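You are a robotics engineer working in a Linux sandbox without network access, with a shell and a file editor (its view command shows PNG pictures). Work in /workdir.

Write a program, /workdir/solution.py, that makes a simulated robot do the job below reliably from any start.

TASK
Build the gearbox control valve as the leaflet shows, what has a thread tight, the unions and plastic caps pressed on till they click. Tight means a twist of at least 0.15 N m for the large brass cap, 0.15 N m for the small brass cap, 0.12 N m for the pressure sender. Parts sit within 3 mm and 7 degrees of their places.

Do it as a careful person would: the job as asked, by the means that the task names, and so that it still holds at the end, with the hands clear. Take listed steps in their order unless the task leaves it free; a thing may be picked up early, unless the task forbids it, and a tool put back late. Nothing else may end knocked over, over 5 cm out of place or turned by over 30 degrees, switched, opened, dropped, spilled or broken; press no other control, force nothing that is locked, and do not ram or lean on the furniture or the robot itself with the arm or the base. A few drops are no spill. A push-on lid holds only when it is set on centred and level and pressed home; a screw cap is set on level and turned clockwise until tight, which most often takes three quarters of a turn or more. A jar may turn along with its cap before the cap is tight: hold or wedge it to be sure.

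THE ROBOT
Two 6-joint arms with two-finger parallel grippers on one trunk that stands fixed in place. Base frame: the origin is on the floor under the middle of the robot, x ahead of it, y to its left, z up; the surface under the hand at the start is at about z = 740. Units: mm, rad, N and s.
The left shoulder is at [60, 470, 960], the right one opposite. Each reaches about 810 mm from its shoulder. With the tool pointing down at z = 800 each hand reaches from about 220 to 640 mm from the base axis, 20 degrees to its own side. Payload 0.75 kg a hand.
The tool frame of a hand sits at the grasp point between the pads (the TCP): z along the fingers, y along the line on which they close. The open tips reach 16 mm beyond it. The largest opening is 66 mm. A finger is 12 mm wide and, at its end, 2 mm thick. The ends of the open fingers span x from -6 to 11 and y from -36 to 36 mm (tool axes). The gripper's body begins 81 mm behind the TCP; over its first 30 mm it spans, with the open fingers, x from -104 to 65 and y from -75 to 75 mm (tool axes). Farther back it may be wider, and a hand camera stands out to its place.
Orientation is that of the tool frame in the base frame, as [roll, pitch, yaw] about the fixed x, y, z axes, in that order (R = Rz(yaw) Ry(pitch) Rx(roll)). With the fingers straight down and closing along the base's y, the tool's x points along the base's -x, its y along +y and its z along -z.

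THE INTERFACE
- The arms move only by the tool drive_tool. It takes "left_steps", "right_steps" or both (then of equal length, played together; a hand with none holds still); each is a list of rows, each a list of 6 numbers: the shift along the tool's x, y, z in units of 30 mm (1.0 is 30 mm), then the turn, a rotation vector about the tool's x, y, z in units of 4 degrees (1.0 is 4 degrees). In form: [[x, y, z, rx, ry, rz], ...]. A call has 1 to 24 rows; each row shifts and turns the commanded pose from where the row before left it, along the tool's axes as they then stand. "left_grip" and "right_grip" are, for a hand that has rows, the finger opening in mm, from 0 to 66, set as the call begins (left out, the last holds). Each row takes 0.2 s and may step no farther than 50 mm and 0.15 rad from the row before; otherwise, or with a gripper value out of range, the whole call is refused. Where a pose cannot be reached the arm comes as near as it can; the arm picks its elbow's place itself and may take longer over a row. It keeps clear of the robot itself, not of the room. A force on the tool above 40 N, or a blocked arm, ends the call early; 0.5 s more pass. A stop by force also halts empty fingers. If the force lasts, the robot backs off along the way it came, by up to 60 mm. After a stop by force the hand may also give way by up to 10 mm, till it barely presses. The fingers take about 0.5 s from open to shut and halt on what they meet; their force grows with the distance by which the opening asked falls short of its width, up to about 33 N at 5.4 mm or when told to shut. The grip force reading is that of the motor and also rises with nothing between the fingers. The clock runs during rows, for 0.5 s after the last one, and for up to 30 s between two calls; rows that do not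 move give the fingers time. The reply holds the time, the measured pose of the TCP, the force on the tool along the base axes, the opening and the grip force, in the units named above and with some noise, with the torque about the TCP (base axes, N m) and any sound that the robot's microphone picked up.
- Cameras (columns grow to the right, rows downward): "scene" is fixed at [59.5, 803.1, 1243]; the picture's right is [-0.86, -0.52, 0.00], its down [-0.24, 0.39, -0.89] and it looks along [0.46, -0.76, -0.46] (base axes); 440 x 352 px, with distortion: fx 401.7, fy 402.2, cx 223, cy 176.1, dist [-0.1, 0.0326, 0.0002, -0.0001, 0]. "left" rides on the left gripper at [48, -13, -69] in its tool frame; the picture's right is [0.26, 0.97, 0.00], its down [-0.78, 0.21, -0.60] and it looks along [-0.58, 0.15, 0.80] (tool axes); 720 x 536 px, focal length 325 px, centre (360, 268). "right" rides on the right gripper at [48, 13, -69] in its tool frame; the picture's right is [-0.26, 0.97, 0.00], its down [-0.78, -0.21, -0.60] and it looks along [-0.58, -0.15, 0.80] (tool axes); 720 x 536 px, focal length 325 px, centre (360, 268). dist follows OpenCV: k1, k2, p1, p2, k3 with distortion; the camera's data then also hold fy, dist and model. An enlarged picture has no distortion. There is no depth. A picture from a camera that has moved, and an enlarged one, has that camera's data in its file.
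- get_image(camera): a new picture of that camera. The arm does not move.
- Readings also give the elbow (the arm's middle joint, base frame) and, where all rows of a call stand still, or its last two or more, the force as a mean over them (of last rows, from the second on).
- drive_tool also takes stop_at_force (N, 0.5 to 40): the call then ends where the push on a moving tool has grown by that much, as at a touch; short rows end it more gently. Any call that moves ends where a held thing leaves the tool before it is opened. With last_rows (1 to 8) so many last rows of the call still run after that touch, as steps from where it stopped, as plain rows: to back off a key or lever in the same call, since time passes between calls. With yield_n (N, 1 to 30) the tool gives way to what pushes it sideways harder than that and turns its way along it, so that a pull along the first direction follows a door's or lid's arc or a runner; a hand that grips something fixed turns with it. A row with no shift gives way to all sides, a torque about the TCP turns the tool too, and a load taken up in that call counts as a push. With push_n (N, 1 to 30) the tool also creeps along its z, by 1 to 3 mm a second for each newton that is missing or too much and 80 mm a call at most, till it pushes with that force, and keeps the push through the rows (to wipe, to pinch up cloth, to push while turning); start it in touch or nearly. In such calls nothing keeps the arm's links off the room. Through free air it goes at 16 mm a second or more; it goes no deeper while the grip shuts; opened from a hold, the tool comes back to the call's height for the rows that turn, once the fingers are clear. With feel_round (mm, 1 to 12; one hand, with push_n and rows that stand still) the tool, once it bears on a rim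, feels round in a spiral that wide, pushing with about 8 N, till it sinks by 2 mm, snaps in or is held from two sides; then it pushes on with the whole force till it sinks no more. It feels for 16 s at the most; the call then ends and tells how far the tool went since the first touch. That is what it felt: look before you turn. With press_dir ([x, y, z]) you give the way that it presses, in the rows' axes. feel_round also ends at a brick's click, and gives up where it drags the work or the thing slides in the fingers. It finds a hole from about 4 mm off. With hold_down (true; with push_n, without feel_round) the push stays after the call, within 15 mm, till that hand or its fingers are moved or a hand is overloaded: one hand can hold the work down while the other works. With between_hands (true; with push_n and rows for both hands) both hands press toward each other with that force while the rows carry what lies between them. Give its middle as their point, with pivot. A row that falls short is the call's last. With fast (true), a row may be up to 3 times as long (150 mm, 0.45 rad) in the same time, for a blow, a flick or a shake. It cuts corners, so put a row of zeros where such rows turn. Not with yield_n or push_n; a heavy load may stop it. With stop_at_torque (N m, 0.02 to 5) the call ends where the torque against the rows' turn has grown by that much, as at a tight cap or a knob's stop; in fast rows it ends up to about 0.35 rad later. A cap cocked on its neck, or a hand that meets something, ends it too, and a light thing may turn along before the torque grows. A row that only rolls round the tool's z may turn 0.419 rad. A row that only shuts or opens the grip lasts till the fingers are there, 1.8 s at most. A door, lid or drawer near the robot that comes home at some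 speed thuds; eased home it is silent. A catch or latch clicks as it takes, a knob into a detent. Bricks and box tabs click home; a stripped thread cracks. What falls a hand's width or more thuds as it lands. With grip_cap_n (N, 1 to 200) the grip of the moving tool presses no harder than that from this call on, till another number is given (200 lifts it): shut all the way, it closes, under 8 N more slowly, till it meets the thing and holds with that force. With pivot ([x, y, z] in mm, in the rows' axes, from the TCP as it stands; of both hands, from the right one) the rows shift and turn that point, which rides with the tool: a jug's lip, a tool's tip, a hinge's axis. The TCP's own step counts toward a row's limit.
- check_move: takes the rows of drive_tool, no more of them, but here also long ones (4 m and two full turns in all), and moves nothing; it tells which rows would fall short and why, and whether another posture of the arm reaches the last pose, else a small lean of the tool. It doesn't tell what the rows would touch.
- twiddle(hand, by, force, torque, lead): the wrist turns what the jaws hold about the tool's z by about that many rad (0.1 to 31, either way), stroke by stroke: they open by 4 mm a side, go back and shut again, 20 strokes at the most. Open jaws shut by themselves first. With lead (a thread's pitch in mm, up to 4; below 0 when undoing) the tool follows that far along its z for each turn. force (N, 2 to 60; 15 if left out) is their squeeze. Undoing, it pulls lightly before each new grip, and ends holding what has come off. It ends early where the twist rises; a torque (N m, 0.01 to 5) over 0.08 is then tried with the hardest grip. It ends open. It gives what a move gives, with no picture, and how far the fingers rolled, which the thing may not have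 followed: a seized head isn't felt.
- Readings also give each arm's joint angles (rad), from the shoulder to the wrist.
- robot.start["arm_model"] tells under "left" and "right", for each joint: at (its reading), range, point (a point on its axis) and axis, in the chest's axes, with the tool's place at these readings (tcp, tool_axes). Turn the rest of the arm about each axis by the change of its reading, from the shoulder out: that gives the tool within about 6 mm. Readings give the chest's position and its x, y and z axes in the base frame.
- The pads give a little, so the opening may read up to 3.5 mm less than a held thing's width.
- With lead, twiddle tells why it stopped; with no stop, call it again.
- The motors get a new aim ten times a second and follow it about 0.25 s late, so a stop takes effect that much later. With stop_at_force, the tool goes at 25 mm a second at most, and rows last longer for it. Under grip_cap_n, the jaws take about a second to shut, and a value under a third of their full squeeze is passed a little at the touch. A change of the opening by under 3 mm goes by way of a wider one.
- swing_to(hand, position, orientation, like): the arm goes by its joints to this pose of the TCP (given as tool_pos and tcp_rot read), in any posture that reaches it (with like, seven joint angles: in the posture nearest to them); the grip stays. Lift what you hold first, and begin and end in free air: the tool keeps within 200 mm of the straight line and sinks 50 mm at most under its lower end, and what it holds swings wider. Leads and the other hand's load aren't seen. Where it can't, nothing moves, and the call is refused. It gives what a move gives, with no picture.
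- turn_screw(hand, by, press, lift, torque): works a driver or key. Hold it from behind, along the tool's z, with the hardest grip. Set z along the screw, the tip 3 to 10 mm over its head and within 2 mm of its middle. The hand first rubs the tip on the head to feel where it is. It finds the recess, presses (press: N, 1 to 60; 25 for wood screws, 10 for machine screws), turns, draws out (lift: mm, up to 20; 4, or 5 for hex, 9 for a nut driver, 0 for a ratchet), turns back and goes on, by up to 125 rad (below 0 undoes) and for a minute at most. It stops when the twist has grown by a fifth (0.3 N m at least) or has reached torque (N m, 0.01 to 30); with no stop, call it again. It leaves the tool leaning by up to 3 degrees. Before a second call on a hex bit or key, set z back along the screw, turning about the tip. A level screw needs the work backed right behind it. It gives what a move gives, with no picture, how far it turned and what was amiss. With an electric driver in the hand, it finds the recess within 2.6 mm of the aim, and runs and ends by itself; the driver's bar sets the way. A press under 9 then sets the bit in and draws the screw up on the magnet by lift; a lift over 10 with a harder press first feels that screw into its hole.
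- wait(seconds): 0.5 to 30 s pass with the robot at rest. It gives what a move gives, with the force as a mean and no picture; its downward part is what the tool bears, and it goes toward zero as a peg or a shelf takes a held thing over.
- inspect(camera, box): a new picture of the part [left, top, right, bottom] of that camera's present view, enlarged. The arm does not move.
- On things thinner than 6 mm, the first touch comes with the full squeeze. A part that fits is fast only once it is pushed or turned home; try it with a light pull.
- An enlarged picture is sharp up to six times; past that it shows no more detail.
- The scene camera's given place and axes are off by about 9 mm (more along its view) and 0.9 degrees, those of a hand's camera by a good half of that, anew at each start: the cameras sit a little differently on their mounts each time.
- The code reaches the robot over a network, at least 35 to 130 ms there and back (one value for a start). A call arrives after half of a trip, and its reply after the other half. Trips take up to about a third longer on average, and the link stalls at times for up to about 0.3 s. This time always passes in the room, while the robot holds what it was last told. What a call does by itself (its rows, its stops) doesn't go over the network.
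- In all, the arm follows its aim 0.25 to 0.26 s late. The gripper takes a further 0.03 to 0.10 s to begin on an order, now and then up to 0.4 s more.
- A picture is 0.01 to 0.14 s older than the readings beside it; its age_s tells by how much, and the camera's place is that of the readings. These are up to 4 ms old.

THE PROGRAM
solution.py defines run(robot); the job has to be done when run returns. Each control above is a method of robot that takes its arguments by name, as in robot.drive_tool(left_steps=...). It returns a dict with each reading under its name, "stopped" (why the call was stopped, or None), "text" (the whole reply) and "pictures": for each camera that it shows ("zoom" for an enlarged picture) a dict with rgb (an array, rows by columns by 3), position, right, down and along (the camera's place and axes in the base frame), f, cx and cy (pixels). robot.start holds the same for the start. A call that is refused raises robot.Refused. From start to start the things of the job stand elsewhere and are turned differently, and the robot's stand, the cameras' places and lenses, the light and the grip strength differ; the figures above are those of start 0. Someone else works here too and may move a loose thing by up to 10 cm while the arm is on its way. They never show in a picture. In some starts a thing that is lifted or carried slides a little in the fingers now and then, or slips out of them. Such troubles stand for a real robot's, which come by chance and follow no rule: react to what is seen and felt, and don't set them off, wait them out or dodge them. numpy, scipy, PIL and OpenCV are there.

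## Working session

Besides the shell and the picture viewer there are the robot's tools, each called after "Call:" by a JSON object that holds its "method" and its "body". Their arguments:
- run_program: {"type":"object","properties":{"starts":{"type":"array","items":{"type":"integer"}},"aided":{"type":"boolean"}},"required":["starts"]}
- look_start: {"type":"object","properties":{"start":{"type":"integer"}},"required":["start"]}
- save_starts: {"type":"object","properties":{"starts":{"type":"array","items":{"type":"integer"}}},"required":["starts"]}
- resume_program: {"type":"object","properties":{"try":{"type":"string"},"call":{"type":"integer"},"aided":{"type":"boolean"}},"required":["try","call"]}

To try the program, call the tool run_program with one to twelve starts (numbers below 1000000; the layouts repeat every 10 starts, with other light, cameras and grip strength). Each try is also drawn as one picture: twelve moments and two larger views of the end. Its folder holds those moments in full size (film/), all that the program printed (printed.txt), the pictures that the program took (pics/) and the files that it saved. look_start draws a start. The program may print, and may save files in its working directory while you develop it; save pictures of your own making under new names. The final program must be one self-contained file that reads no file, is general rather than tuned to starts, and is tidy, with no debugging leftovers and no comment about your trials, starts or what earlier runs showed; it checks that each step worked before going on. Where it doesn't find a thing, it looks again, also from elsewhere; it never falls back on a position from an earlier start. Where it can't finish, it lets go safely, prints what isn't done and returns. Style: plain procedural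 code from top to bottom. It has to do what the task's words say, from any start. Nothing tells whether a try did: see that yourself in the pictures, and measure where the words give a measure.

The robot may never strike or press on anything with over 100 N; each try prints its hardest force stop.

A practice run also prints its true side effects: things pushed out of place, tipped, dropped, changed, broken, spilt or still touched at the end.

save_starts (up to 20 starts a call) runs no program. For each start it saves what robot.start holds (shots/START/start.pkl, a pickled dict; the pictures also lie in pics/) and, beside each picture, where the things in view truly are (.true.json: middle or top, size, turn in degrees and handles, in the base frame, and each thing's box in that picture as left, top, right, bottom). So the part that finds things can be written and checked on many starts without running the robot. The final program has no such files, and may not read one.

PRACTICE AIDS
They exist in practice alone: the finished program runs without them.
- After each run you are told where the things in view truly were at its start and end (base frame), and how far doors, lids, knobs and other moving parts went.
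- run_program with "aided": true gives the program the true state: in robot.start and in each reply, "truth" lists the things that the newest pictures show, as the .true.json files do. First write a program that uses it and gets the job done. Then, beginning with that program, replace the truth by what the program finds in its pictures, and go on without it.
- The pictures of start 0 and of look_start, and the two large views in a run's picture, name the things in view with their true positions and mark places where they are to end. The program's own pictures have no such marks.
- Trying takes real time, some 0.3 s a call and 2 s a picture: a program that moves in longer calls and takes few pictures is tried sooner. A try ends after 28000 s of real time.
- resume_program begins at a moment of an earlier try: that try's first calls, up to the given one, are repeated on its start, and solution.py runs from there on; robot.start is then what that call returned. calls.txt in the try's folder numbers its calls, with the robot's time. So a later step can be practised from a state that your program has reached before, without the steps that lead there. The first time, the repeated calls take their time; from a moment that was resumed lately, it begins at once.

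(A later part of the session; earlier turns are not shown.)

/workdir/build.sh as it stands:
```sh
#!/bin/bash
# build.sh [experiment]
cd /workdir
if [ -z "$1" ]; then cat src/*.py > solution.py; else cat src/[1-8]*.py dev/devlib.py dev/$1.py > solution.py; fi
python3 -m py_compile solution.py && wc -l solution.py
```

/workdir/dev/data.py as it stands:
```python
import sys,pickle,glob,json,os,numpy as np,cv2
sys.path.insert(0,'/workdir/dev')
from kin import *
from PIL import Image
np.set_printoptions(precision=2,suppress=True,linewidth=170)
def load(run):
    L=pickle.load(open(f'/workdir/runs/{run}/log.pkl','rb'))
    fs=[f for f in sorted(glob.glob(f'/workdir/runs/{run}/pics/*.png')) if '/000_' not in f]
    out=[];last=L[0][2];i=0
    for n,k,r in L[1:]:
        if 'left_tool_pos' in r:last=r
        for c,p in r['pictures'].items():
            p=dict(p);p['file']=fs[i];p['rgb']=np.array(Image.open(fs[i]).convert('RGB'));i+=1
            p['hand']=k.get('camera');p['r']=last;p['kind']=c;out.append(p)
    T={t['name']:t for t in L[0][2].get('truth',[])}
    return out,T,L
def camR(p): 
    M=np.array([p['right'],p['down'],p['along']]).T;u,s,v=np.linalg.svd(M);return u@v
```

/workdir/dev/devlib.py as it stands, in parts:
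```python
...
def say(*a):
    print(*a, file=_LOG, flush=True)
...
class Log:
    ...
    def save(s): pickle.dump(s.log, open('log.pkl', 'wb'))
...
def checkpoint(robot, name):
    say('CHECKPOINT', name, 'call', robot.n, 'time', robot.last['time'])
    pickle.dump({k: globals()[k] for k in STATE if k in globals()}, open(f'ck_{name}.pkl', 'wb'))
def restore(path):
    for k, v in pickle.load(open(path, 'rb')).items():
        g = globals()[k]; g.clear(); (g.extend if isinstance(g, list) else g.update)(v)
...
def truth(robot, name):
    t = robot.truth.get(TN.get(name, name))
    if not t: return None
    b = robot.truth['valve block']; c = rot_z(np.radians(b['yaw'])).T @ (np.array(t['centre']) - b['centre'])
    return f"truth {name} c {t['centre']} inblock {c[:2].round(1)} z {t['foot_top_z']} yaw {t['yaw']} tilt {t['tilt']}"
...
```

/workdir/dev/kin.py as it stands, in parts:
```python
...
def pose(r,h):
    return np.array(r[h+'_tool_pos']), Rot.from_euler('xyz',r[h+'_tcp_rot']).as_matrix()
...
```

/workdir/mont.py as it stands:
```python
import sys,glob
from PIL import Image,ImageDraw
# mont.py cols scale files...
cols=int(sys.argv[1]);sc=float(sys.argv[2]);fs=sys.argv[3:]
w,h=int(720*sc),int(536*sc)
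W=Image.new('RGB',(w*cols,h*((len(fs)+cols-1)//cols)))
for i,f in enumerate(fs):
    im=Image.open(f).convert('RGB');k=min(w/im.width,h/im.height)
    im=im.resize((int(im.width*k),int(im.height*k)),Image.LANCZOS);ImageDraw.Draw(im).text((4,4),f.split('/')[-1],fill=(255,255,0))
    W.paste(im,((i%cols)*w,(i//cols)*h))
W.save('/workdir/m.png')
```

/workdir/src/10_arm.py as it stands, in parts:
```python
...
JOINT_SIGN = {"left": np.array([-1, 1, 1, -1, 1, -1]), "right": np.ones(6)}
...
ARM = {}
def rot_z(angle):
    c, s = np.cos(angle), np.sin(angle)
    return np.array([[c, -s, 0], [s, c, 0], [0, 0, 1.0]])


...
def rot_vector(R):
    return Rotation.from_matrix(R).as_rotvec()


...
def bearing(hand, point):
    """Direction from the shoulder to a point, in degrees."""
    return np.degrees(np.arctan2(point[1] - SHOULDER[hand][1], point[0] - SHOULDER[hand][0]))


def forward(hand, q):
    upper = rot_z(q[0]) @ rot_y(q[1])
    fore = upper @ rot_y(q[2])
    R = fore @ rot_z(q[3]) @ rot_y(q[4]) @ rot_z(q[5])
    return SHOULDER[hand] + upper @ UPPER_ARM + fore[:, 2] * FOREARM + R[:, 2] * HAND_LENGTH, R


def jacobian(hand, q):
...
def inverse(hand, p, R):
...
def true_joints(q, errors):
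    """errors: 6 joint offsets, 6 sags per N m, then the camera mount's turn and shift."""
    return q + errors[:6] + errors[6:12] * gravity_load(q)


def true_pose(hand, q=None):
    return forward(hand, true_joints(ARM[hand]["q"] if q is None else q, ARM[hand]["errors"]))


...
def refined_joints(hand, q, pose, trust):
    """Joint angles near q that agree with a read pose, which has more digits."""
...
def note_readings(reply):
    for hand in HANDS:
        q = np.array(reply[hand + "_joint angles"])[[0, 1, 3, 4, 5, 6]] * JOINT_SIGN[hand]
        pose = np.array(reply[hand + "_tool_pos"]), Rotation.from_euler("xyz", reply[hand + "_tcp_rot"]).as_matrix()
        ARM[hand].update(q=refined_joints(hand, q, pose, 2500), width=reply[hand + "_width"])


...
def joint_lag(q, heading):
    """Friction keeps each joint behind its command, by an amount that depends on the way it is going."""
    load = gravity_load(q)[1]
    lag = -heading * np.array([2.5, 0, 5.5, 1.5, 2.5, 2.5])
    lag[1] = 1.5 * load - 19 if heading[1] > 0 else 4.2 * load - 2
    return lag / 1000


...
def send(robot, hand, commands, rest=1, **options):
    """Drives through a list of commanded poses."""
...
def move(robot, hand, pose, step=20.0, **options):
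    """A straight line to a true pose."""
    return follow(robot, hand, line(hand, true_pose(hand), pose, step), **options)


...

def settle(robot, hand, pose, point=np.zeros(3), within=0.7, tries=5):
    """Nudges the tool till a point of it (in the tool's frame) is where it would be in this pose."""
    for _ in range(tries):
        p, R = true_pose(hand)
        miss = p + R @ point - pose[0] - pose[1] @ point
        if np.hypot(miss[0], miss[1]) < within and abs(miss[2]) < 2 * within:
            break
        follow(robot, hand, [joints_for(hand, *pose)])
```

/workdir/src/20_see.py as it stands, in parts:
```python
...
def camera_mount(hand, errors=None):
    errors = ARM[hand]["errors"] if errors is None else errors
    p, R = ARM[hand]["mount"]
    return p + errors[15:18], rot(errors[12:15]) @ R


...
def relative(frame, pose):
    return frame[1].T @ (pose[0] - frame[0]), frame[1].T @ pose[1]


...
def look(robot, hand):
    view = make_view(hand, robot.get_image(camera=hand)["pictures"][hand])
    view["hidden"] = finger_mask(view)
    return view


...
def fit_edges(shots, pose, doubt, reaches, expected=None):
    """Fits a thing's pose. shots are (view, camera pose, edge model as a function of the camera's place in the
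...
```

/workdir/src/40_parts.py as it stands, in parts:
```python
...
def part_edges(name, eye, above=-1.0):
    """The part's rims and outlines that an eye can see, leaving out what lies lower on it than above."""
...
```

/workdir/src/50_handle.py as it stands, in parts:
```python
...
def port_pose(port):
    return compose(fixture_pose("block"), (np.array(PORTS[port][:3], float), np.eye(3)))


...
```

```bash
cd /workdir && grep -v CHECK runs/011_start8/dev.txt | grep -E "=====|seen|in hand|ready|call|felt|truth|lifted|held" | cut -c1-260; python3 mont.py 4 0.62 runs/011_start0/hand_*_b.png runs/011_start8/hand_*_b.png
```

```text
===== piston lean 21
piston seen [ 0.84  1.1  -0.21  0.07  0.28  0.01] (0.7951219512195122, 163)
held [ 9.61 -0.48 26.85]
lifted t 131.1 p [571.13 303.42 828.63]  F [-1.2, 0.4, -4.68] T [-0.01, -0.13, 0.02] w 18.4 32.8 
piston in hand [-0.51  1.71  1.65  5.25 -0.5   0.  ] (0.8076923076923077, 105) grip y [3.   0.12 9.49] truth piston c [571.0, 307.0, 812.0] inblock [-211.9  -52.4] z [801.0, 824.0] yaw -92.0 tilt 0
piston in hand [ 0.01  0.04 -0.05  0.14  0.12 -0.  ] (0.7829457364341085, 101) grip y [3.   0.08 9.54] truth piston c [608.0, 111.0, 838.0] inblock [-26.6  21.3] z [826.0, 850.0] yaw -108.0 tilt 5
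block seen [-1.27  0.54 -0.58] (0.9246231155778895, 184)
ready t 145.1 p [-3.07  2.72  3.34] [0.02 0.06 0.19] F [11.1, -7.1, -2.0] T [0.11, 0.13, 0.02] w 18.4 32.7 
   call 65 drive_tool ['the left tool went since the first touch: [-0.6, 0.6, 0.2]']
felt t 164.2 p [ 0.21  1.29 -8.07] [-2.13 -2.32  0.69] F [1.17, -0.81, 5.44] T [0.06, 0.13, -0.05] w 18.4 32.9 
truth piston c [609.0, 111.0, 806.0] inblock [-26.7  22.3] z [795.0, 817.0] yaw -107.0 tilt 2
truth piston c [609.0, 110.0, 770.0] inblock [-25.8  22.5] z [759.0, 781.0] yaw -106.0 tilt 0
===== ball lean 28
ball seen [ 1.36  0.15 -0.56 -0.    0.01 -0.  ] (0.9583333333333334, 46)
held [ 6.04 -0.52 18.44]
lifted t 185.4 p [439.04 309.19 827.61]  F [-1.36, -0.46, -4.42] T [0.01, -0.12, 0.09] w 12.1 32.7 
ball in hand [ 0.2   1.34 -0.01 -0.34  0.05  0.  ] (0.9565217391304348, 22) grip y [ 1.15  0.43 11.42] truth ball c [440.0, 310.0, 816.0] inblock [-189.8 -181.6] z [809.0, 823.0] yaw -92.0 tilt 1
ball in hand [ 0.21  0.24 -0.31 -0.06  0.05 -0.  ] (1.0, 23) grip y [ 1.02  0.48 11.84] truth ball c [600.0, 58.0, 834.0] inblock [27.  23.6] z [827.0, 841.0] yaw -76.0 tilt 1
block seen [-0.25 -0.42  0.4 ] (0.9642857142857143, 135)
ready t 199.4 p [-0.5  -0.41  2.9 ] [0.1  0.12 0.04] F [13.9, -9.8, -2.7] T [0.11, 0.14, -0.03] w 12.1 32.7 
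   call 92 drive_tool ['the left tool went since the first touch: [-6.0, 0.9, -1.8]', 'stopped in row 2 (left hand): it sank and bears again, or is held from two sides; the commanded pose is now the measured one']
felt t 215.1 p [-1.79 -2.26 -1.94] [-1.76 -3.13  1.11] F [3.54, -0.84, 5.39] T [-0.11, -0.1, -0.01] w 12.0 33.3 stopped in row 2 (left hand): it sank and bears again, or is held from two sides; the commanded pose is now the measured one
truth ball c [596.0, 55.0, 809.0] inblock [30.7 20.2] z [801.0, 817.0] yaw -75.0 tilt 4
truth ball c [600.0, 57.0, 774.0] inblock [28.  23.8] z [764.0, 784.0] yaw -49.0 tilt 47
===== yellow spring lean 22
yellow spring seen [ 1.51 -0.86 -0.05 -0.03  0.01 -0.  ] (0.3790322580645161, 47)
held [11.9   0.37 35.75]
lifted t 229.8 p [503.15 374.11 823.96]  F [-1.55, 0.38, -4.42] T [-0.05, -0.18, 0.03] w 17.9 33.2 
yellow spring in hand [ 0.17  0.5  -0.71 -0.65 -0.21  0.05] (0.6434782608695652, 74) grip y [ 1.37  0.63 11.65] truth yellow spring c [504.0, 377.0, 804.0] inblock [-267.8 -131.5] z [786.0, 821.0] yaw -93.0 tilt 2
yellow spring in hand [ 0.01 -0.08  0.25  1.39  0.02 -0.  ] (0.7304347826086957, 84) grip y [ 1.87  0.3  11.17] truth yellow spring c [608.0, 111.0, 845.0] inblock [-26.6  21.3] z [828.0, 862.0] yaw -99.0 tilt 2
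block seen [ 0.2  -0.28  0.17] (0.9404761904761905, 158)
ready t 244.3 p [-1.66 -1.03  4.25] [ 0.11  0.22 -0.33] F [-12.3, 9.6, -1.2] T [-0.1, -0.08, -0.02] w 17.9 33.4 
   call 114 drive_tool ['the left tool went since the first touch: [0.3, 0.5, -17.7]', 'stopped in row 2 (left hand): it sank and bears again, or is held from two sides; the commanded pose is now the measured one']
felt t 249.8 p [  1.86  -1.48 -19.3 ] [-0.15 -0.41  0.69] F [-1.57, 2.24, 4.21] T [0.18, 0.27, -0.05] w 17.9 32.8 stopped in row 2 (left hand): it sank and bears again, or is held from two sides; the commanded pose is now the measured one
truth yellow spring c [609.0, 110.0, 801.0] inblock [-25.8  22.5] z [784.0, 818.0] yaw -99.0 tilt 0
truth yellow spring c [608.0, 110.0, 798.0] inblock [-25.6  21.5] z [781.0, 815.0] yaw -100.0 tilt 0
===== green spring lean 28
green spring seen [ 0.91  0.3   0.33 -0.12 -0.04  0.  ] (0.28846153846153844, 30)
held [15.8   1.63 34.75]
lifted t 264.4 p [500.4  306.29 823.3 ]  F [-1.12, 0.6, -4.39] T [0.01, -0.14, 0.04] w 12.0 32.9 
green spring in hand [ 1.1  -0.69 -2.04 -3.2   2.12  0.02] (0.7894736842105263, 75) grip y [ 2.18  0.92 13.8 ] truth green spring c [500.0, 309.0, 802.0] inblock [-200.3 -122.5] z [785.0, 819.0] yaw -93.0 tilt 1
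green spring in hand [ 0.69  0.86 -1.43 -1.71  0.86  0.01] (0.7157894736842105, 68) grip y [ 1.31  1.39 16.05] truth green spring c [598.0, 60.0, 845.0] inblock [25.4 21.2] z [827.0, 862.0] yaw -80.0 tilt 4
block seen [-0.53  0.02  1.11] (0.7954545454545454, 105)
ready t 278.3 p [-1.21 -1.19  5.1 ] [-0.05  0.24  0.12] F [-1.8, 2.8, -2.9] T [-0.11, -0.08, -0.01] w 12.0 32.8 
   call 136 drive_tool ['the left tool went since the first touch: [0.0, 3.4, -19.6]', 'stopped in row 2 (left hand): it sank and bears again, or is held from two sides; the commanded pose is now the measured one']
felt t 293.5 p [  6.57  -2.27 -21.91] [-1.41 -1.06  0.49] F [-0.11, 0.32, 5.05] T [0.11, 0.26, 0.04] w 11.9 33.1 stopped in row 2 (left hand): it sank and bears again, or is held from two sides; the commanded pose is now the measured one
truth green spring c [600.0, 57.0, 801.0] inblock [28.  23.8] z [783.0, 818.0] yaw -82.0 tilt 1
truth green spring c [599.0, 57.0, 798.0] inblock [28.2 22.8] z [781.0, 815.0] yaw -102.0 tilt 1
```

View /workdir/m.png

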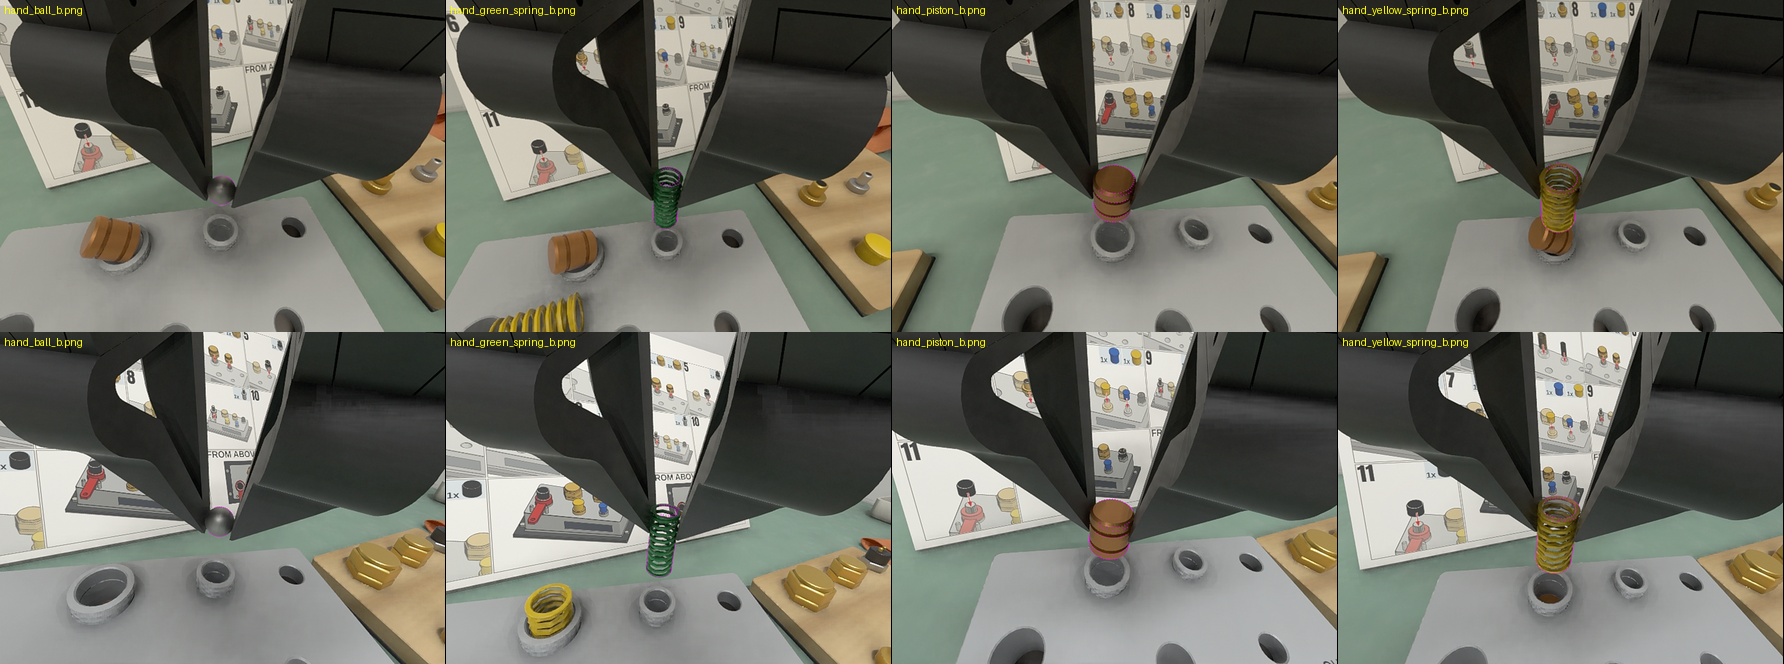

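```bash
cd /workdir/dev && cat > an7.py <<'E'
from off import *
for run in('009_start0','010_start0'):
    L=pickle.load(open(f'/workdir/runs/{run}/log.pkl','rb'))
    C=[];Q=[]
    for n,k,r in L[4:-12]:
        C.append(r['_arm']['left']['command']);Q.append(np.array(r['left_joint angles'])[[0,1,3,4,5,6]]*JOINT_SIGN['left'])
        Q[-1]=refined_joints('left',Q[-1],(np.array(r['left_tool_pos']),Rotation.from_euler('xyz',r['left_tcp_rot']).as_matrix()),2500)
    C=np.array(C);Q=np.array(Q);lag=(Q-C)*1000
    P=np.array([forward('left',c)[0] for c in C]);E=np.unwrap(np.array([Rotation.from_matrix(forward('left',c)[1]).as_euler('xyz') for c in C]),axis=0)*1000
    for nm,X,ds in(('euler',E,np.arange(3,25,.02)),('pos',P,np.arange(.4,3,.005)),('joint',C*1000,np.arange(1.2,20,.01))):
        for a in range(X.shape[1]):
            if np.ptp(X[:,a])<1e-3:continue
            best=[]
            for j in(3,4,5):
                y=lag[:,j]-lag[:,j].mean()
                s=[abs((y*np.exp(2j*np.pi*X[:,a]/d)).mean())*2**.5/y.std() for d in ds];best.append((round(max(s),2),round(ds[np.argmax(s)],2)))
            print(run,nm,a,round(np.ptp(X[:,a]),1),[(float(a),float(b)) for a,b in best])
    for j in(3,5):print(np.sort(Q[:,j]*1000).round(1)[::3])
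E
python3 an7.py
```

```text
009_start0 euler 0 4.9 [(0.47, 3.06), (0.02, 3.0), (0.57, 3.0)]
009_start0 euler 1 95.9 [(0.4, 6.5), (0.19, 9.98), (0.29, 4.38)]
009_start0 euler 2 24.0 [(0.31, 7.38), (0.12, 18.76), (0.13, 8.62)]
009_start0 pos 0 12.2 [(0.36, 0.61), (0.13, 0.52), (0.31, 0.76)]
009_start0 pos 1 12.0 [(0.34, 0.75), (0.15, 0.42), (0.31, 0.63)]
009_start0 pos 2 62.3 [(0.46, 1.27), (0.21, 0.81), (0.29, 0.8)]
009_start0 joint 0 24.0 [(0.34, 7.26), (0.12, 18.28), (0.14, 7.22)]
009_start0 joint 1 96.0 [(0.27, 6.53), (0.09, 1.44), (0.26, 6.61)]
009_start0 joint 2 64.0 [(0.3, 3.64), (0.09, 1.88), (0.47, 4.37)]
009_start0 joint 4 32.0 [(0.14, 19.98), (0.07, 8.4), (0.46, 2.2)]
[-42.5 -40.1 -38.3 -38.1 -37.9 -37.6 -37.2 -37.2 -37.1 -37.  -36.9 -35.3 -35.2 -35.1 -35.1 -35.  -35.  -34.9 -34.9 -34.9 -34.9 -34.8 -34.8 -34.7 -33.5 -33.3 -33.2 -33.2
 -33.1 -33.  -32.9 -32.8 -31.4 -31.3 -31.3 -31.2 -31.2 -31.  -31.  -30.4 -30.2 -29.8 -29.7 -28.1]
[-26.2 -24.3 -24.  -23.6 -23.5 -23.5 -23.4 -23.2 -23.2 -23.1 -23.1 -23.1 -23.1 -23.1 -22.9 -22.7 -21.4 -21.3 -21.  -20.8 -19.2 -18.8 -17.4 -17.3 -17.3 -17.2 -17.2 -17.1
 -17.1 -17.  -17.  -16.9 -16.4 -16.3 -16.1 -14.4 -14.4 -14.4 -14.3 -14.2 -14.2 -14.  -12.6 -12.1]
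010_start0 euler 0 3.6 [(0.05, 3.0), (0.21, 3.28), (0.04, 3.0)]
010_start0 euler 1 71.9 [(0.24, 11.62), (0.23, 24.98), (0.3, 18.64)]
010_start0 euler 2 1.6 [(0.03, 3.0), (0.05, 3.0), (0.03, 3.0)]
010_start0 pos 0 9.1 [(0.18, 0.89), (0.23, 0.51), (0.2, 3.0)]
010_start0 pos 1 7.5 [(0.19, 0.72), (0.2, 0.42), (0.22, 2.73)]
010_start0 pos 2 46.8 [(0.27, 0.71), (0.39, 2.06), (0.26, 1.23)]
010_start0 joint 1 72.0 [(0.17, 16.92), (0.23, 6.67), (0.11, 7.14)]
010_start0 joint 2 48.0 [(0.14, 4.57), (0.11, 14.5), (0.18, 17.78)]
010_start0 joint 4 24.0 [(0.12, 4.0), (0.18, 1.83), (0.12, 8.18)]
[-40.  -38.3 -38.1 -37.4 -37.2 -37.1 -37.  -37.  -37.  -36.7 -36.6 -35.6 -35.3 -35.2 -35.1 -35.1 -35.  -35.  -35.  -35.  -35.  -34.9 -34.9 -34.9 -34.8 -34.7 -34.6 -34.5
 -33.3 -33.3 -33.2 -33.2 -33.1 -33.  -33.  -32.9 -32.9 -32.8 -32.6 -31.3 -31.2 -31.1 -30.7 -29.9]
[-23.1 -19.3 -19.2 -18.9 -17.5 -17.3 -17.2 -17.2 -17.2 -16.5 -16.3 -16.2 -16.1 -16.1 -16.  -15.8 -15.7 -14.4 -14.4 -14.3 -14.2 -14.1 -14.1 -14.1 -14.  -12.7 -12.4 -12.4
 -12.3 -12.3 -12.2 -12.1 -12.  -10.7 -10.6 -10.4 -10.2 -10.   -9.3  -9.1  -8.8  -7.4  -7.3  -5.3]
```

```bash
cd /workdir && python3 - <<'E'
s=open('src/10_arm.py').read()
s=s[:s.index("def settle(")]+'''def nudge(robot, hand, point, shift, rows=1, **options):
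    """Shifts a point of the tool (in its frame) a little. The elbow sticks most, so the wrist moves in its place."""
    arm = ARM[hand]
    J = jacobian(hand, true_joints(arm["q"], arm["errors"]))
    J[:3] += np.cross(J[3:].T, true_pose(hand)[1] @ point).T
    A = np.vstack([J[:3] / 0.05, J[3:] / 0.01, np.diag([1, 1, 2000, 10, 10, 10])])
    change = np.linalg.lstsq(A, np.r_[np.asarray(shift) / 0.05, np.zeros(9)], rcond=None)[0]
    start = inverse(hand, *arm["command"]) + joint_lag(arm["q"], arm["heading"])
    arm["heading"] = np.where(np.abs(change) > np.array([0.3, 2.5, 5, 3, 2, 3]) / 1000, np.sign(change), arm["heading"])
    start -= joint_lag(arm["q"], arm["heading"])
    return send(robot, hand, [forward(hand, start + change * k / rows) for k in range(1, rows + 1)], rest=0, **options)


def place_of(hand, point):
    p, R = true_pose(hand)
    return p + R @ point
'''
open('src/10_arm.py','w').write(s)
E
cat > dev/e8.py <<'E'
def main(robot):
    restore('/workdir/runs/011_start0/ck_piston.pkl'); note_readings(robot.start)
    h = 'left'; name = 'piston'; mouth = port_pose('large')[0]
    v = look(robot, h); cam = camera_mount(h)
    held = fit_edges([(v, cam, lambda e: part_edges(name, e))], relative(true_pose(h), (mouth + [0, 0, 3.7], np.eye(3))), [2, 2, 2, .03, .03, .05], (6, 3, 2))[0]
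    pt = held[0]; B = rot_z(np.radians(bearing(h, mouth))); R0 = true_pose(h)[1]
    def st(tag):
        r = robot.last
        say(tag, B.T @ (place_of(h, pt) - mouth), 'rot', np.degrees(B.T @ rot_vector(true_pose(h)[1] @ R0.T)), 'lag', ((ARM[h]['q'] - inverse(h, *ARM[h]['command'])) * 1000).round(0), 'F', B.T @ r[h + '_wrist_force'])
    def to(off, z, gain=.6, rows=1):
        e = mouth + B @ np.r_[off, z] - place_of(h, pt); e[:2] *= gain
        nudge(robot, h, pt, e, rows); st('  to %.0f' % z)
    st('start'); say('stiffness')
    to([0, 8], 3.5, 1, 3); to([0, 8], 2)
    for k in range(12): nudge(robot, h, pt, [0, 0, -2.]); st('push')
    for k in range(6): nudge(robot, h, pt, [0, 0, 1.4]); st('ease')
    for off in ([0, 0], [1.5, 0], [0, 1.5], [-1.5, 0], [0, -2.5], [2.5, 0]):
        say('offset', off)
        move(robot, h, (mouth + [0, 0, 14] - R0 @ pt, R0), step=5); st('  up')
        move(robot, h, (mouth + [0, 0, 8] - R0 @ pt, R0)); st('  down')
        for z in (5, 3, 1.5): to(off, z)
        for k in range(3): to(off, max(-6, (place_of(h, pt) - mouth)[2] - 3.5), .4, 3)
    look(robot, h); say(truth(robot, name))
E
./build.sh e8
```

```text
846 solution.py
```

Call:
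{"method": "resume_program", "body": {"try": "011_start0", "call": 60, "aided": true}}

```text
start 0: the program ran to its end; ended at 210 s after 70 calls; force stops 0; side effects: cv piston is still touched; picture: runs/012_start0/film.png
truly, at the start (base frame, mm): valve block middle [495.0, 118.0, 774.0], turned -105.0 degrees; selector spool middle [579.0, 439.0, 774.0], turned -100.0 degrees; red selector lever middle [487.0, 455.0, 764.0], turned -100.0 degrees; bronze piston middle [556.0, 309.0, 769.0], turned -100.0 degrees; steel ball middle [426.0, 332.0, 772.0], turned -100.0 degrees; yellow spring middle [503.0, 385.0, 761.0], turned -100.0 degrees; green spring middle [491.0, 320.0, 761.0], turned -100.0 degrees; oil strainer middle [438.0, 397.0, 772.0], turned -100.0 degrees; large brass cap middle [576.0, -106.0, 770.0], turned -101.0 degrees; small brass cap middle [564.0, -171.0, 770.0], turned -101.0 degrees; pressure sender middle [552.0, -236.0, 768.0], turned -101.0 degrees; brass inlet union middle [512.0, -94.0, 765.0], turned -101.0 degrees; steel outlet union middle [499.0, -159.0, 765.0], turned -101.0 degrees; yellow dust cap middle [447.0, -82.0, 767.0], turned -101.0 degrees; blue dust cap middle [435.0, -147.0, 767.0], turned -101.0 degrees; black lever cap middle [568.0, 374.0, 766.0], turned -100.0 degrees
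truly, at the end (base frame, mm): valve block middle [495.0, 118.0, 774.0], turned -105.0 degrees; selector spool middle [579.0, 439.0, 774.0], turned -100.0 degrees; red selector lever middle [487.0, 455.0, 764.0], turned -100.0 degrees; bronze piston middle [526.0, 135.0, 814.0], turned -114.0 degrees; steel ball middle [426.0, 332.0, 772.0], turned -100.0 degrees; yellow spring middle [503.0, 385.0, 761.0], turned -100.0 degrees; green spring middle [491.0, 320.0, 761.0], turned -100.0 degrees; oil strainer middle [438.0, 397.0, 772.0], turned -100.0 degrees; large brass cap middle [576.0, -106.0, 770.0], turned -101.0 degrees; small brass cap middle [564.0, -171.0, 770.0], turned -101.0 degrees; pressure sender middle [552.0, -236.0, 768.0], turned -101.0 degrees; brass inlet union middle [512.0, -94.0, 765.0], turned -101.0 degrees; steel outlet union middle [499.0, -159.0, 765.0], turned -101.0 degrees; yellow dust cap middle [447.0, -82.0, 767.0], turned -101.0 degrees; blue dust cap middle [435.0, -147.0, 767.0], turned -101.0 degrees; black lever cap middle [568.0, 374.0, 766.0], turned -100.0 degrees
```

```bash
cd /workdir; cut -c1-330 runs/012_start0/dev.txt | sed 's/  */ /g'
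```

```text
start [-1.04 -0.31 4.96] rot [0. 0. 0.] lag [-2. 32. 3. -3. 5. 2.] F [-1.06 -1.97 -5. ]
stiffness
 to 4 [0.99 7.68 5.69] rot [ 0.27 -0.48 -0.07] lag [ -4. -11. 1. 2. 10. -1.] F [-7. 0.21 0.4 ]
 to 2 [2.2 7.86 4.4 ] rot [ 0.27 -0.77 -0.06] lag [ -4. -15. 2. 2. 4. -1.] F [-3.75 0.29 1.2 ]
push [1.35 8.36 0.6 ] rot [ 0.15 -0.42 -0.16] lag [ -2. -12. 2. -1. 6. 4.] F [-9.22 -0.62 0.5 ]
push [ 1.54 8.39 -0.59] rot [ 0.15 -0.36 -0.16] lag [ -2. -13. -0. -1. 8. 4.] F [-9.3 -0.68 2.4 ]
push [ 1.85 8.39 -0.67] rot [ 0.15 -0.42 -0.16] lag [ -2. -16. -1. -1. 10. 4.] F [-8.45 -0.32 3.1 ]
push [ 2.47 8.58 -0.46] rot [ 0.15 -0.55 -0.13] lag [ -2. -19. -2. -1. 11. 4.] F [-10.07 -0.98 5.8 ]
push [ 3.57 8.48 -0.69] rot [ 0.16 -0.81 -0.16] lag [ -2. -22. -2. -1. 8. 4.] F [-8.14 -0.59 6.4 ]
push [ 4.92 8.5 -0.58] rot [ 0.14 -1.14 -0.13] lag [ -2. -25. -2. -1. 5. 4.] F [-6.24 0.01 8.1 ]
push [ 5.28 8.58 -0.72] rot [ 0.11 -1.15 0.05] lag [ -2. -28. -4. -1. 8. 1.] F [-10.93 -0.97 9.4 ]
push [ 5.48 8.69 -0.87] rot [ 0.11 -1.17 0.06] lag [ -2. -31. -5. -1. 10. 1.] F [-8.27 -0.07 11.3 ]
push [ 6.63 8.76 -1.09] rot [ 0.12 -1.44 0.13] lag [ -2. -33. -6. -1. 7. -1.] F [-5.5 -0.69 12. ]
push [ 7.15 8.74 -1.07] rot [ 0.11 -1.56 0.15] lag [ -2. -37. -6. -1. 8. -1.] F [-5.46 -0.42 13.3 ]
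push [ 7.6 8.66 -1.35] rot [ 0.11 -1.68 0.14] lag [ -2. -40. -6. -1. 8. -1.] F [-7.82 -0. 14.6 ]
push [ 8.72 8.71 -1.17] rot [ 0.13 -1.91 0.05] lag [ -2. -43. -7. -1. 7. 1.] F [-12.4 -1.15 16.6 ]
ease [ 8.67 8.85 -0.96] rot [ 0.13 -1.88 0.07] lag [-1. -0. -8. -1. 6. 1.] F [-2.76 -0.6 4.9 ]
ease [ 8.6 8.81 -0.88] rot [ 0.14 -1.85 0.04] lag [-2. 3. -8. -1. 6. 1.] F [-5.05 -0.99 0.5 ]
ease [ 7.94 8.85 -0.89] rot [ 0.13 -1.66 0.06] lag [-1. 5. -9. -1. 7. 1.] F [-2.28 -0.75 0.6 ]
ease [ 7.15 9.1 -0.69] rot [ 0.14 -1.45 0.06] lag [-1. 7. -9. -1. 10. 1.] F [-4.86 -0.73 0. ]
ease [ 6.89 9.16 -0.7 ] rot [ 0.14 -1.34 0.07] lag [ -1. 10. -10. -1. 11. 1.] F [-0.93 0.45 -0.9 ]
ease [ 6.37 9.3 -0.61] rot [ 0.11 -1.21 0.11] lag [ -1. 13. -11. -1. 12. 1.] F [ 1.93 -0.48 -0.3 ]
offset [0, 0]
 up [-0.2 0.26 12.47] rot [-0.11 0.26 0.3 ] lag [ 3. 36. 3. 1. -0. 1.] F [ 0.8 0.08 -5.1 ]
 down [ 1.37 -0.86 11.39] rot [-0.08 -0.24 -0.08] lag [ 2. -7. -7. 1. 3. -2.] F [2.12 0.64 1.2 ]
 to 5 [0.89 0.6 6.86] rot [-0.2 -0.11 -0.2 ] lag [ 0. -13. -3. -3. -1. 4.] F [2.11 0.14 1.7 ]
 to 3 [-0.54 -0.05 1.57] rot [ 0.03 0.39 -0.11] lag [ 3. -11. -2. 3. 0. -2.] F [-2.54 0.66 0.7 ]
 to 2 [-0.62 -0.73 1.14] rot [-0.08 0.43 -0.34] lag [ 2. -10. -2. -0. 2. 3.] F [-3.04 -0.55 1. ]
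 to -2 [-1.35 0.07 -1.24] rot [ 0.02 0.68 -0.08] lag [ -3. -13. -2. 3. 8. -3.] F [-2.35 -0.31 3.8 ]
 to -5 [ 0.31 0.35 -2.69] rot [ 0.12 0.44 -0.11] lag [ -3. -14. -5. 5. 9. -3.] F [-6.23 -0.35 4.5 ]
 to -6 [ 0.78 0.32 -7.11] rot [-0.03 0.48 -0.11] lag [ -1. -12. -6. 1. 5. -0.] F [-3.58 0.05 1.9 ]
offset [1.5, 0]
 up [-1.24 -0.97 11.65] rot [-0.11 0.3 -0.23] lag [ 2. 35. -6. 0. -1. 4.] F [ 8.78 -0.67 -2.5 ]
 down [ 0.43 0.81 11.47] rot [ 0.28 -0.21 0.06] lag [-3. -8. -5. 1. 3. 1.] F [-1.26 -0.64 1.5 ]
 to 5 [1.12 0.28 4.49] rot [ 0.14 -0.1 0.29] lag [ 3. -7. -6. -1. 3. -2.] F [-4.32 -0.47 0.5 ]
 to 3 [0.29 0.18 1.72] rot [0.14 0.19 0.27] lag [ 3. -5. -6. -1. 6. -1.] F [-6.3 0.09 0.7 ]
 to 2 [0.34 0.1 1.5 ] rot [0.14 0.2 0.26] lag [ 3. -5. -6. -1. 9. -1.] F [-5.74 -0.01 1.3 ]
 to -2 [ 0.42 -0.07 -1.59] rot [0.13 0.28 0.25] lag [ 3. -6. -7. -1. 12. -1.] F [-5.02 0.01 0.8 ]
 to -5 [ 0.55 -0.14 -4.8 ] rot [0.14 0.41 0.24] lag [ 3. -5. -8. -1. 16. -1.] F [-4.65 0.52 2.4 ]
 to -6 [ 0.66 0.07 -5.58] rot [0.14 0.4 0.26] lag [ 3. -6. -8. -1. 17. -1.] F [-6.06 0.62 2.2 ]
offset [0, 1.5]
 up [-0.31 0.52 10.95] rot [-0.08 0.11 -0.11] lag [-2. 36. 5. 1. -3. -1.] F [ 1.5 -0.05 -4.5 ]
 down [ 1.35 -0.48 11.18] rot [-0.05 -0.32 -0.08] lag [ 2. -8. -6. 1. 2. 3.] F [1.71 0.35 2. ]
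 to 5 [0.19 0.15 4.66] rot [-0.16 0.2 0.15] lag [-3. -7. -6. -0. 3. -1.] F [-4.88 -1.23 0.3 ]
 to 3 [-0.7 0.42 2.24] rot [-0.16 0.48 0.19] lag [-4. -6. -5. 0. 5. -3.] F [-4.61 -0.92 0.4 ]
 to 2 [-0.79 1.71 1.88] rot [-0.15 0.51 0.31] lag [-3. -7. -5. 0. 8. -4.] F [-3.6 -1.31 1. ]
 to -2 [-0.2 1.85 -1.25] rot [-0.15 0.49 0.32] lag [-3. -7. -6. 1. 8. -4.] F [-1.77 -0.27 2.4 ]
 to -5 [ 0.57 1.19 -2.03] rot [-0.27 0.31 0.35] lag [ -3. -12. -5. -2. 8. -4.] F [-1.37 -0.84 4.8 ]
 to -6 [ 1.28 0.98 -2.59] rot [-0.27 0.1 0.34] lag [ -4. -18. -4. -2. 5. -4.] F [-2.25 -0.97 8.2 ]
offset [-1.5, 0]
 up [-1.6 0.02 10.55] rot [-0.02 0.38 0.28] lag [ 2. 36. 5. -1. -2. 0.] F [-0.7 0.12 -4.9 ]
 down [-0.85 -0.34 9.17] rot [ 0.02 0.29 -0.12] lag [ 2. -6. -7. -1. 6. -2.] F [-6.3 0.09 -0.1 ]
 to 5 [ 0.65 -0.23 7.37] rot [ 0.08 -0.01 -0.49] lag [ -3. -10. -8. -2. 0. 5.] F [ 0.91 -0.95 1.8 ]
 to 3 [-1.37 0.02 1.56] rot [ 0.05 0.58 -0.25] lag [-3. -9. -4. -1. -2. 0.] F [-5.6 -1.25 0.2 ]
 to 2 [-1.51 0.17 1.11] rot [ 0.05 0.62 -0.24] lag [-2. -8. -4. -1. -2. 1.] F [-6.05 -0.1 1.5 ]
 to -2 [-1.99 0.64 -0.42] rot [ 0.04 0.79 -0.18] lag [ -1. -12. -4. -2. 3. 1.] F [-1.64 0.07 2. ]
 to -4 [-0.64 0.11 -2.92] rot [ 0.19 0.5 -0.45] lag [ 2. -14. -3. 1. -2. 3.] F [0.96 0.55 1.9 ]
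 to -6 [-0.35 0.03 -5.69] rot [ 0.2 0.45 -0.48] lag [ 2. -15. -1. 1. -7. 4.] F [2.5 1.15 2.3 ]
offset [0, -2.5]
 up [ 0.06 0.34 11.59] rot [ 0.14 -0.09 -0.14] lag [-3. 35. 7. -0. -5. 3.] F [ 0.56 -0.1 -4.5 ]
 down [ 1.24 0.81 11.82] rot [ 0.09 -0.34 0.05] lag [-2. -8. 5. -1. 2. 2.] F [-8.47 -0.82 0.4 ]
 to 5 [ 2.32 -1.41 6.97] rot [ 0.02 -0.41 0.12] lag [ 3. -11. 5. -2. -3. 1.] F [-4.93 0.57 -0.1 ]
 to 3 [ 0.96 -2.12 1.91] rot [-0.07 0.13 0.11] lag [ 3. -8. 4. -4. -4. 2.] F [-7.95 0.52 0.7 ]
 to 2 [-0.69 -2.44 1.32] rot [-0.08 0.56 0.1 ] lag [ 3. -8. 4. -4. -4. 3.] F [-7.71 -0.17 0.2 ]
 to -2 [ 0.07 -3.16 -0.63] rot [-0.09 0.46 0.19] lag [ 2. -11. 3. -3. 1. -1.] F [-6.09 0.48 3.5 ]
 to -4 [ 1.38 -3.21 -0.59] rot [-0.08 0.18 0.11] lag [ -4. -16. 2. -4. 1. 1.] F [-8.08 -0.68 3.9 ]
 to -4 [ 3.48 -3.07 -0.85] rot [-0.06 -0.35 -0. ] lag [ -4. -21. 2. -3. -7. 2.] F [-2.4 -0.59 6.6 ]
offset [2.5, 0]
 up [ 2.87 -1.3 14.55] rot [-0.19 -0.72 0.04] lag [-3. 33. 7. -3. -8. -2.] F [ 9.14 0.56 -3.3 ]
 down [-1.76 0.02 9.73] rot [-0.1 0.35 0.11] lag [-2. -7. -6. -2. 1. -3.] F [ 2.5 -0.08 1.8 ]
 to 5 [0.46 0.13 4.21] rot [-0.09 0.01 0.11] lag [-2. -5. -7. -2. 7. -3.] F [-0.91 -0.27 1.3 ]
 to 3 [1.72 0.01 3.8 ] rot [-0.09 -0.29 0.1 ] lag [-2. -7. -7. -2. 9. -3.] F [0.2 0.75 1.9 ]
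 to 2 [2.42 0.28 1.21] rot [-0.08 -0.38 0.11] lag [-2. -6. -7. -2. 7. -2.] F [ 1.14 -0.05 1.9 ]
 to -2 [ 2.75 0.27 -1.1 ] rot [-0.08 -0.44 0.12] lag [-2. -9. -5. -2. 5. -2.] F [-0.82 0.65 6.7 ]
 to -5 [ 4.15 0.32 -1.27] rot [-0.08 -0.82 0.12] lag [ -1. -15. -5. -2. 2. -2.] F [ 1.4 0.62 11. ]
 to -5 [ 4.95 0.32 -1.38] rot [-0.06 -1.09 0.02] lag [ -1. -22. -2. -2. -3. 0.] F [ 1.52 0.09 16. ]
truth piston c [526.0, 135.0, 814.0] inblock [-24.4 25.5] z [802.0, 825.0] yaw -114.0 tilt 3
```

```bash
cd /workdir
python3 - <<'E'
from PIL import Image
fs=['011_start0/hand_piston_b','011_start8/hand_piston_b','011_start0/hand_yellow_spring_b','011_start0/hand_green_spring_b','011_start8/hand_green_spring_b']
W=Image.new('RGB',(1800,600))
for i,f in enumerate(fs):
    im=Image.open(f'runs/{f}.png').crop((620,510,800,810)).resize((360,600),Image.LANCZOS);W.paste(im,(360*i,0))
W.save('m.png')
E
```

```text
(no output)
```

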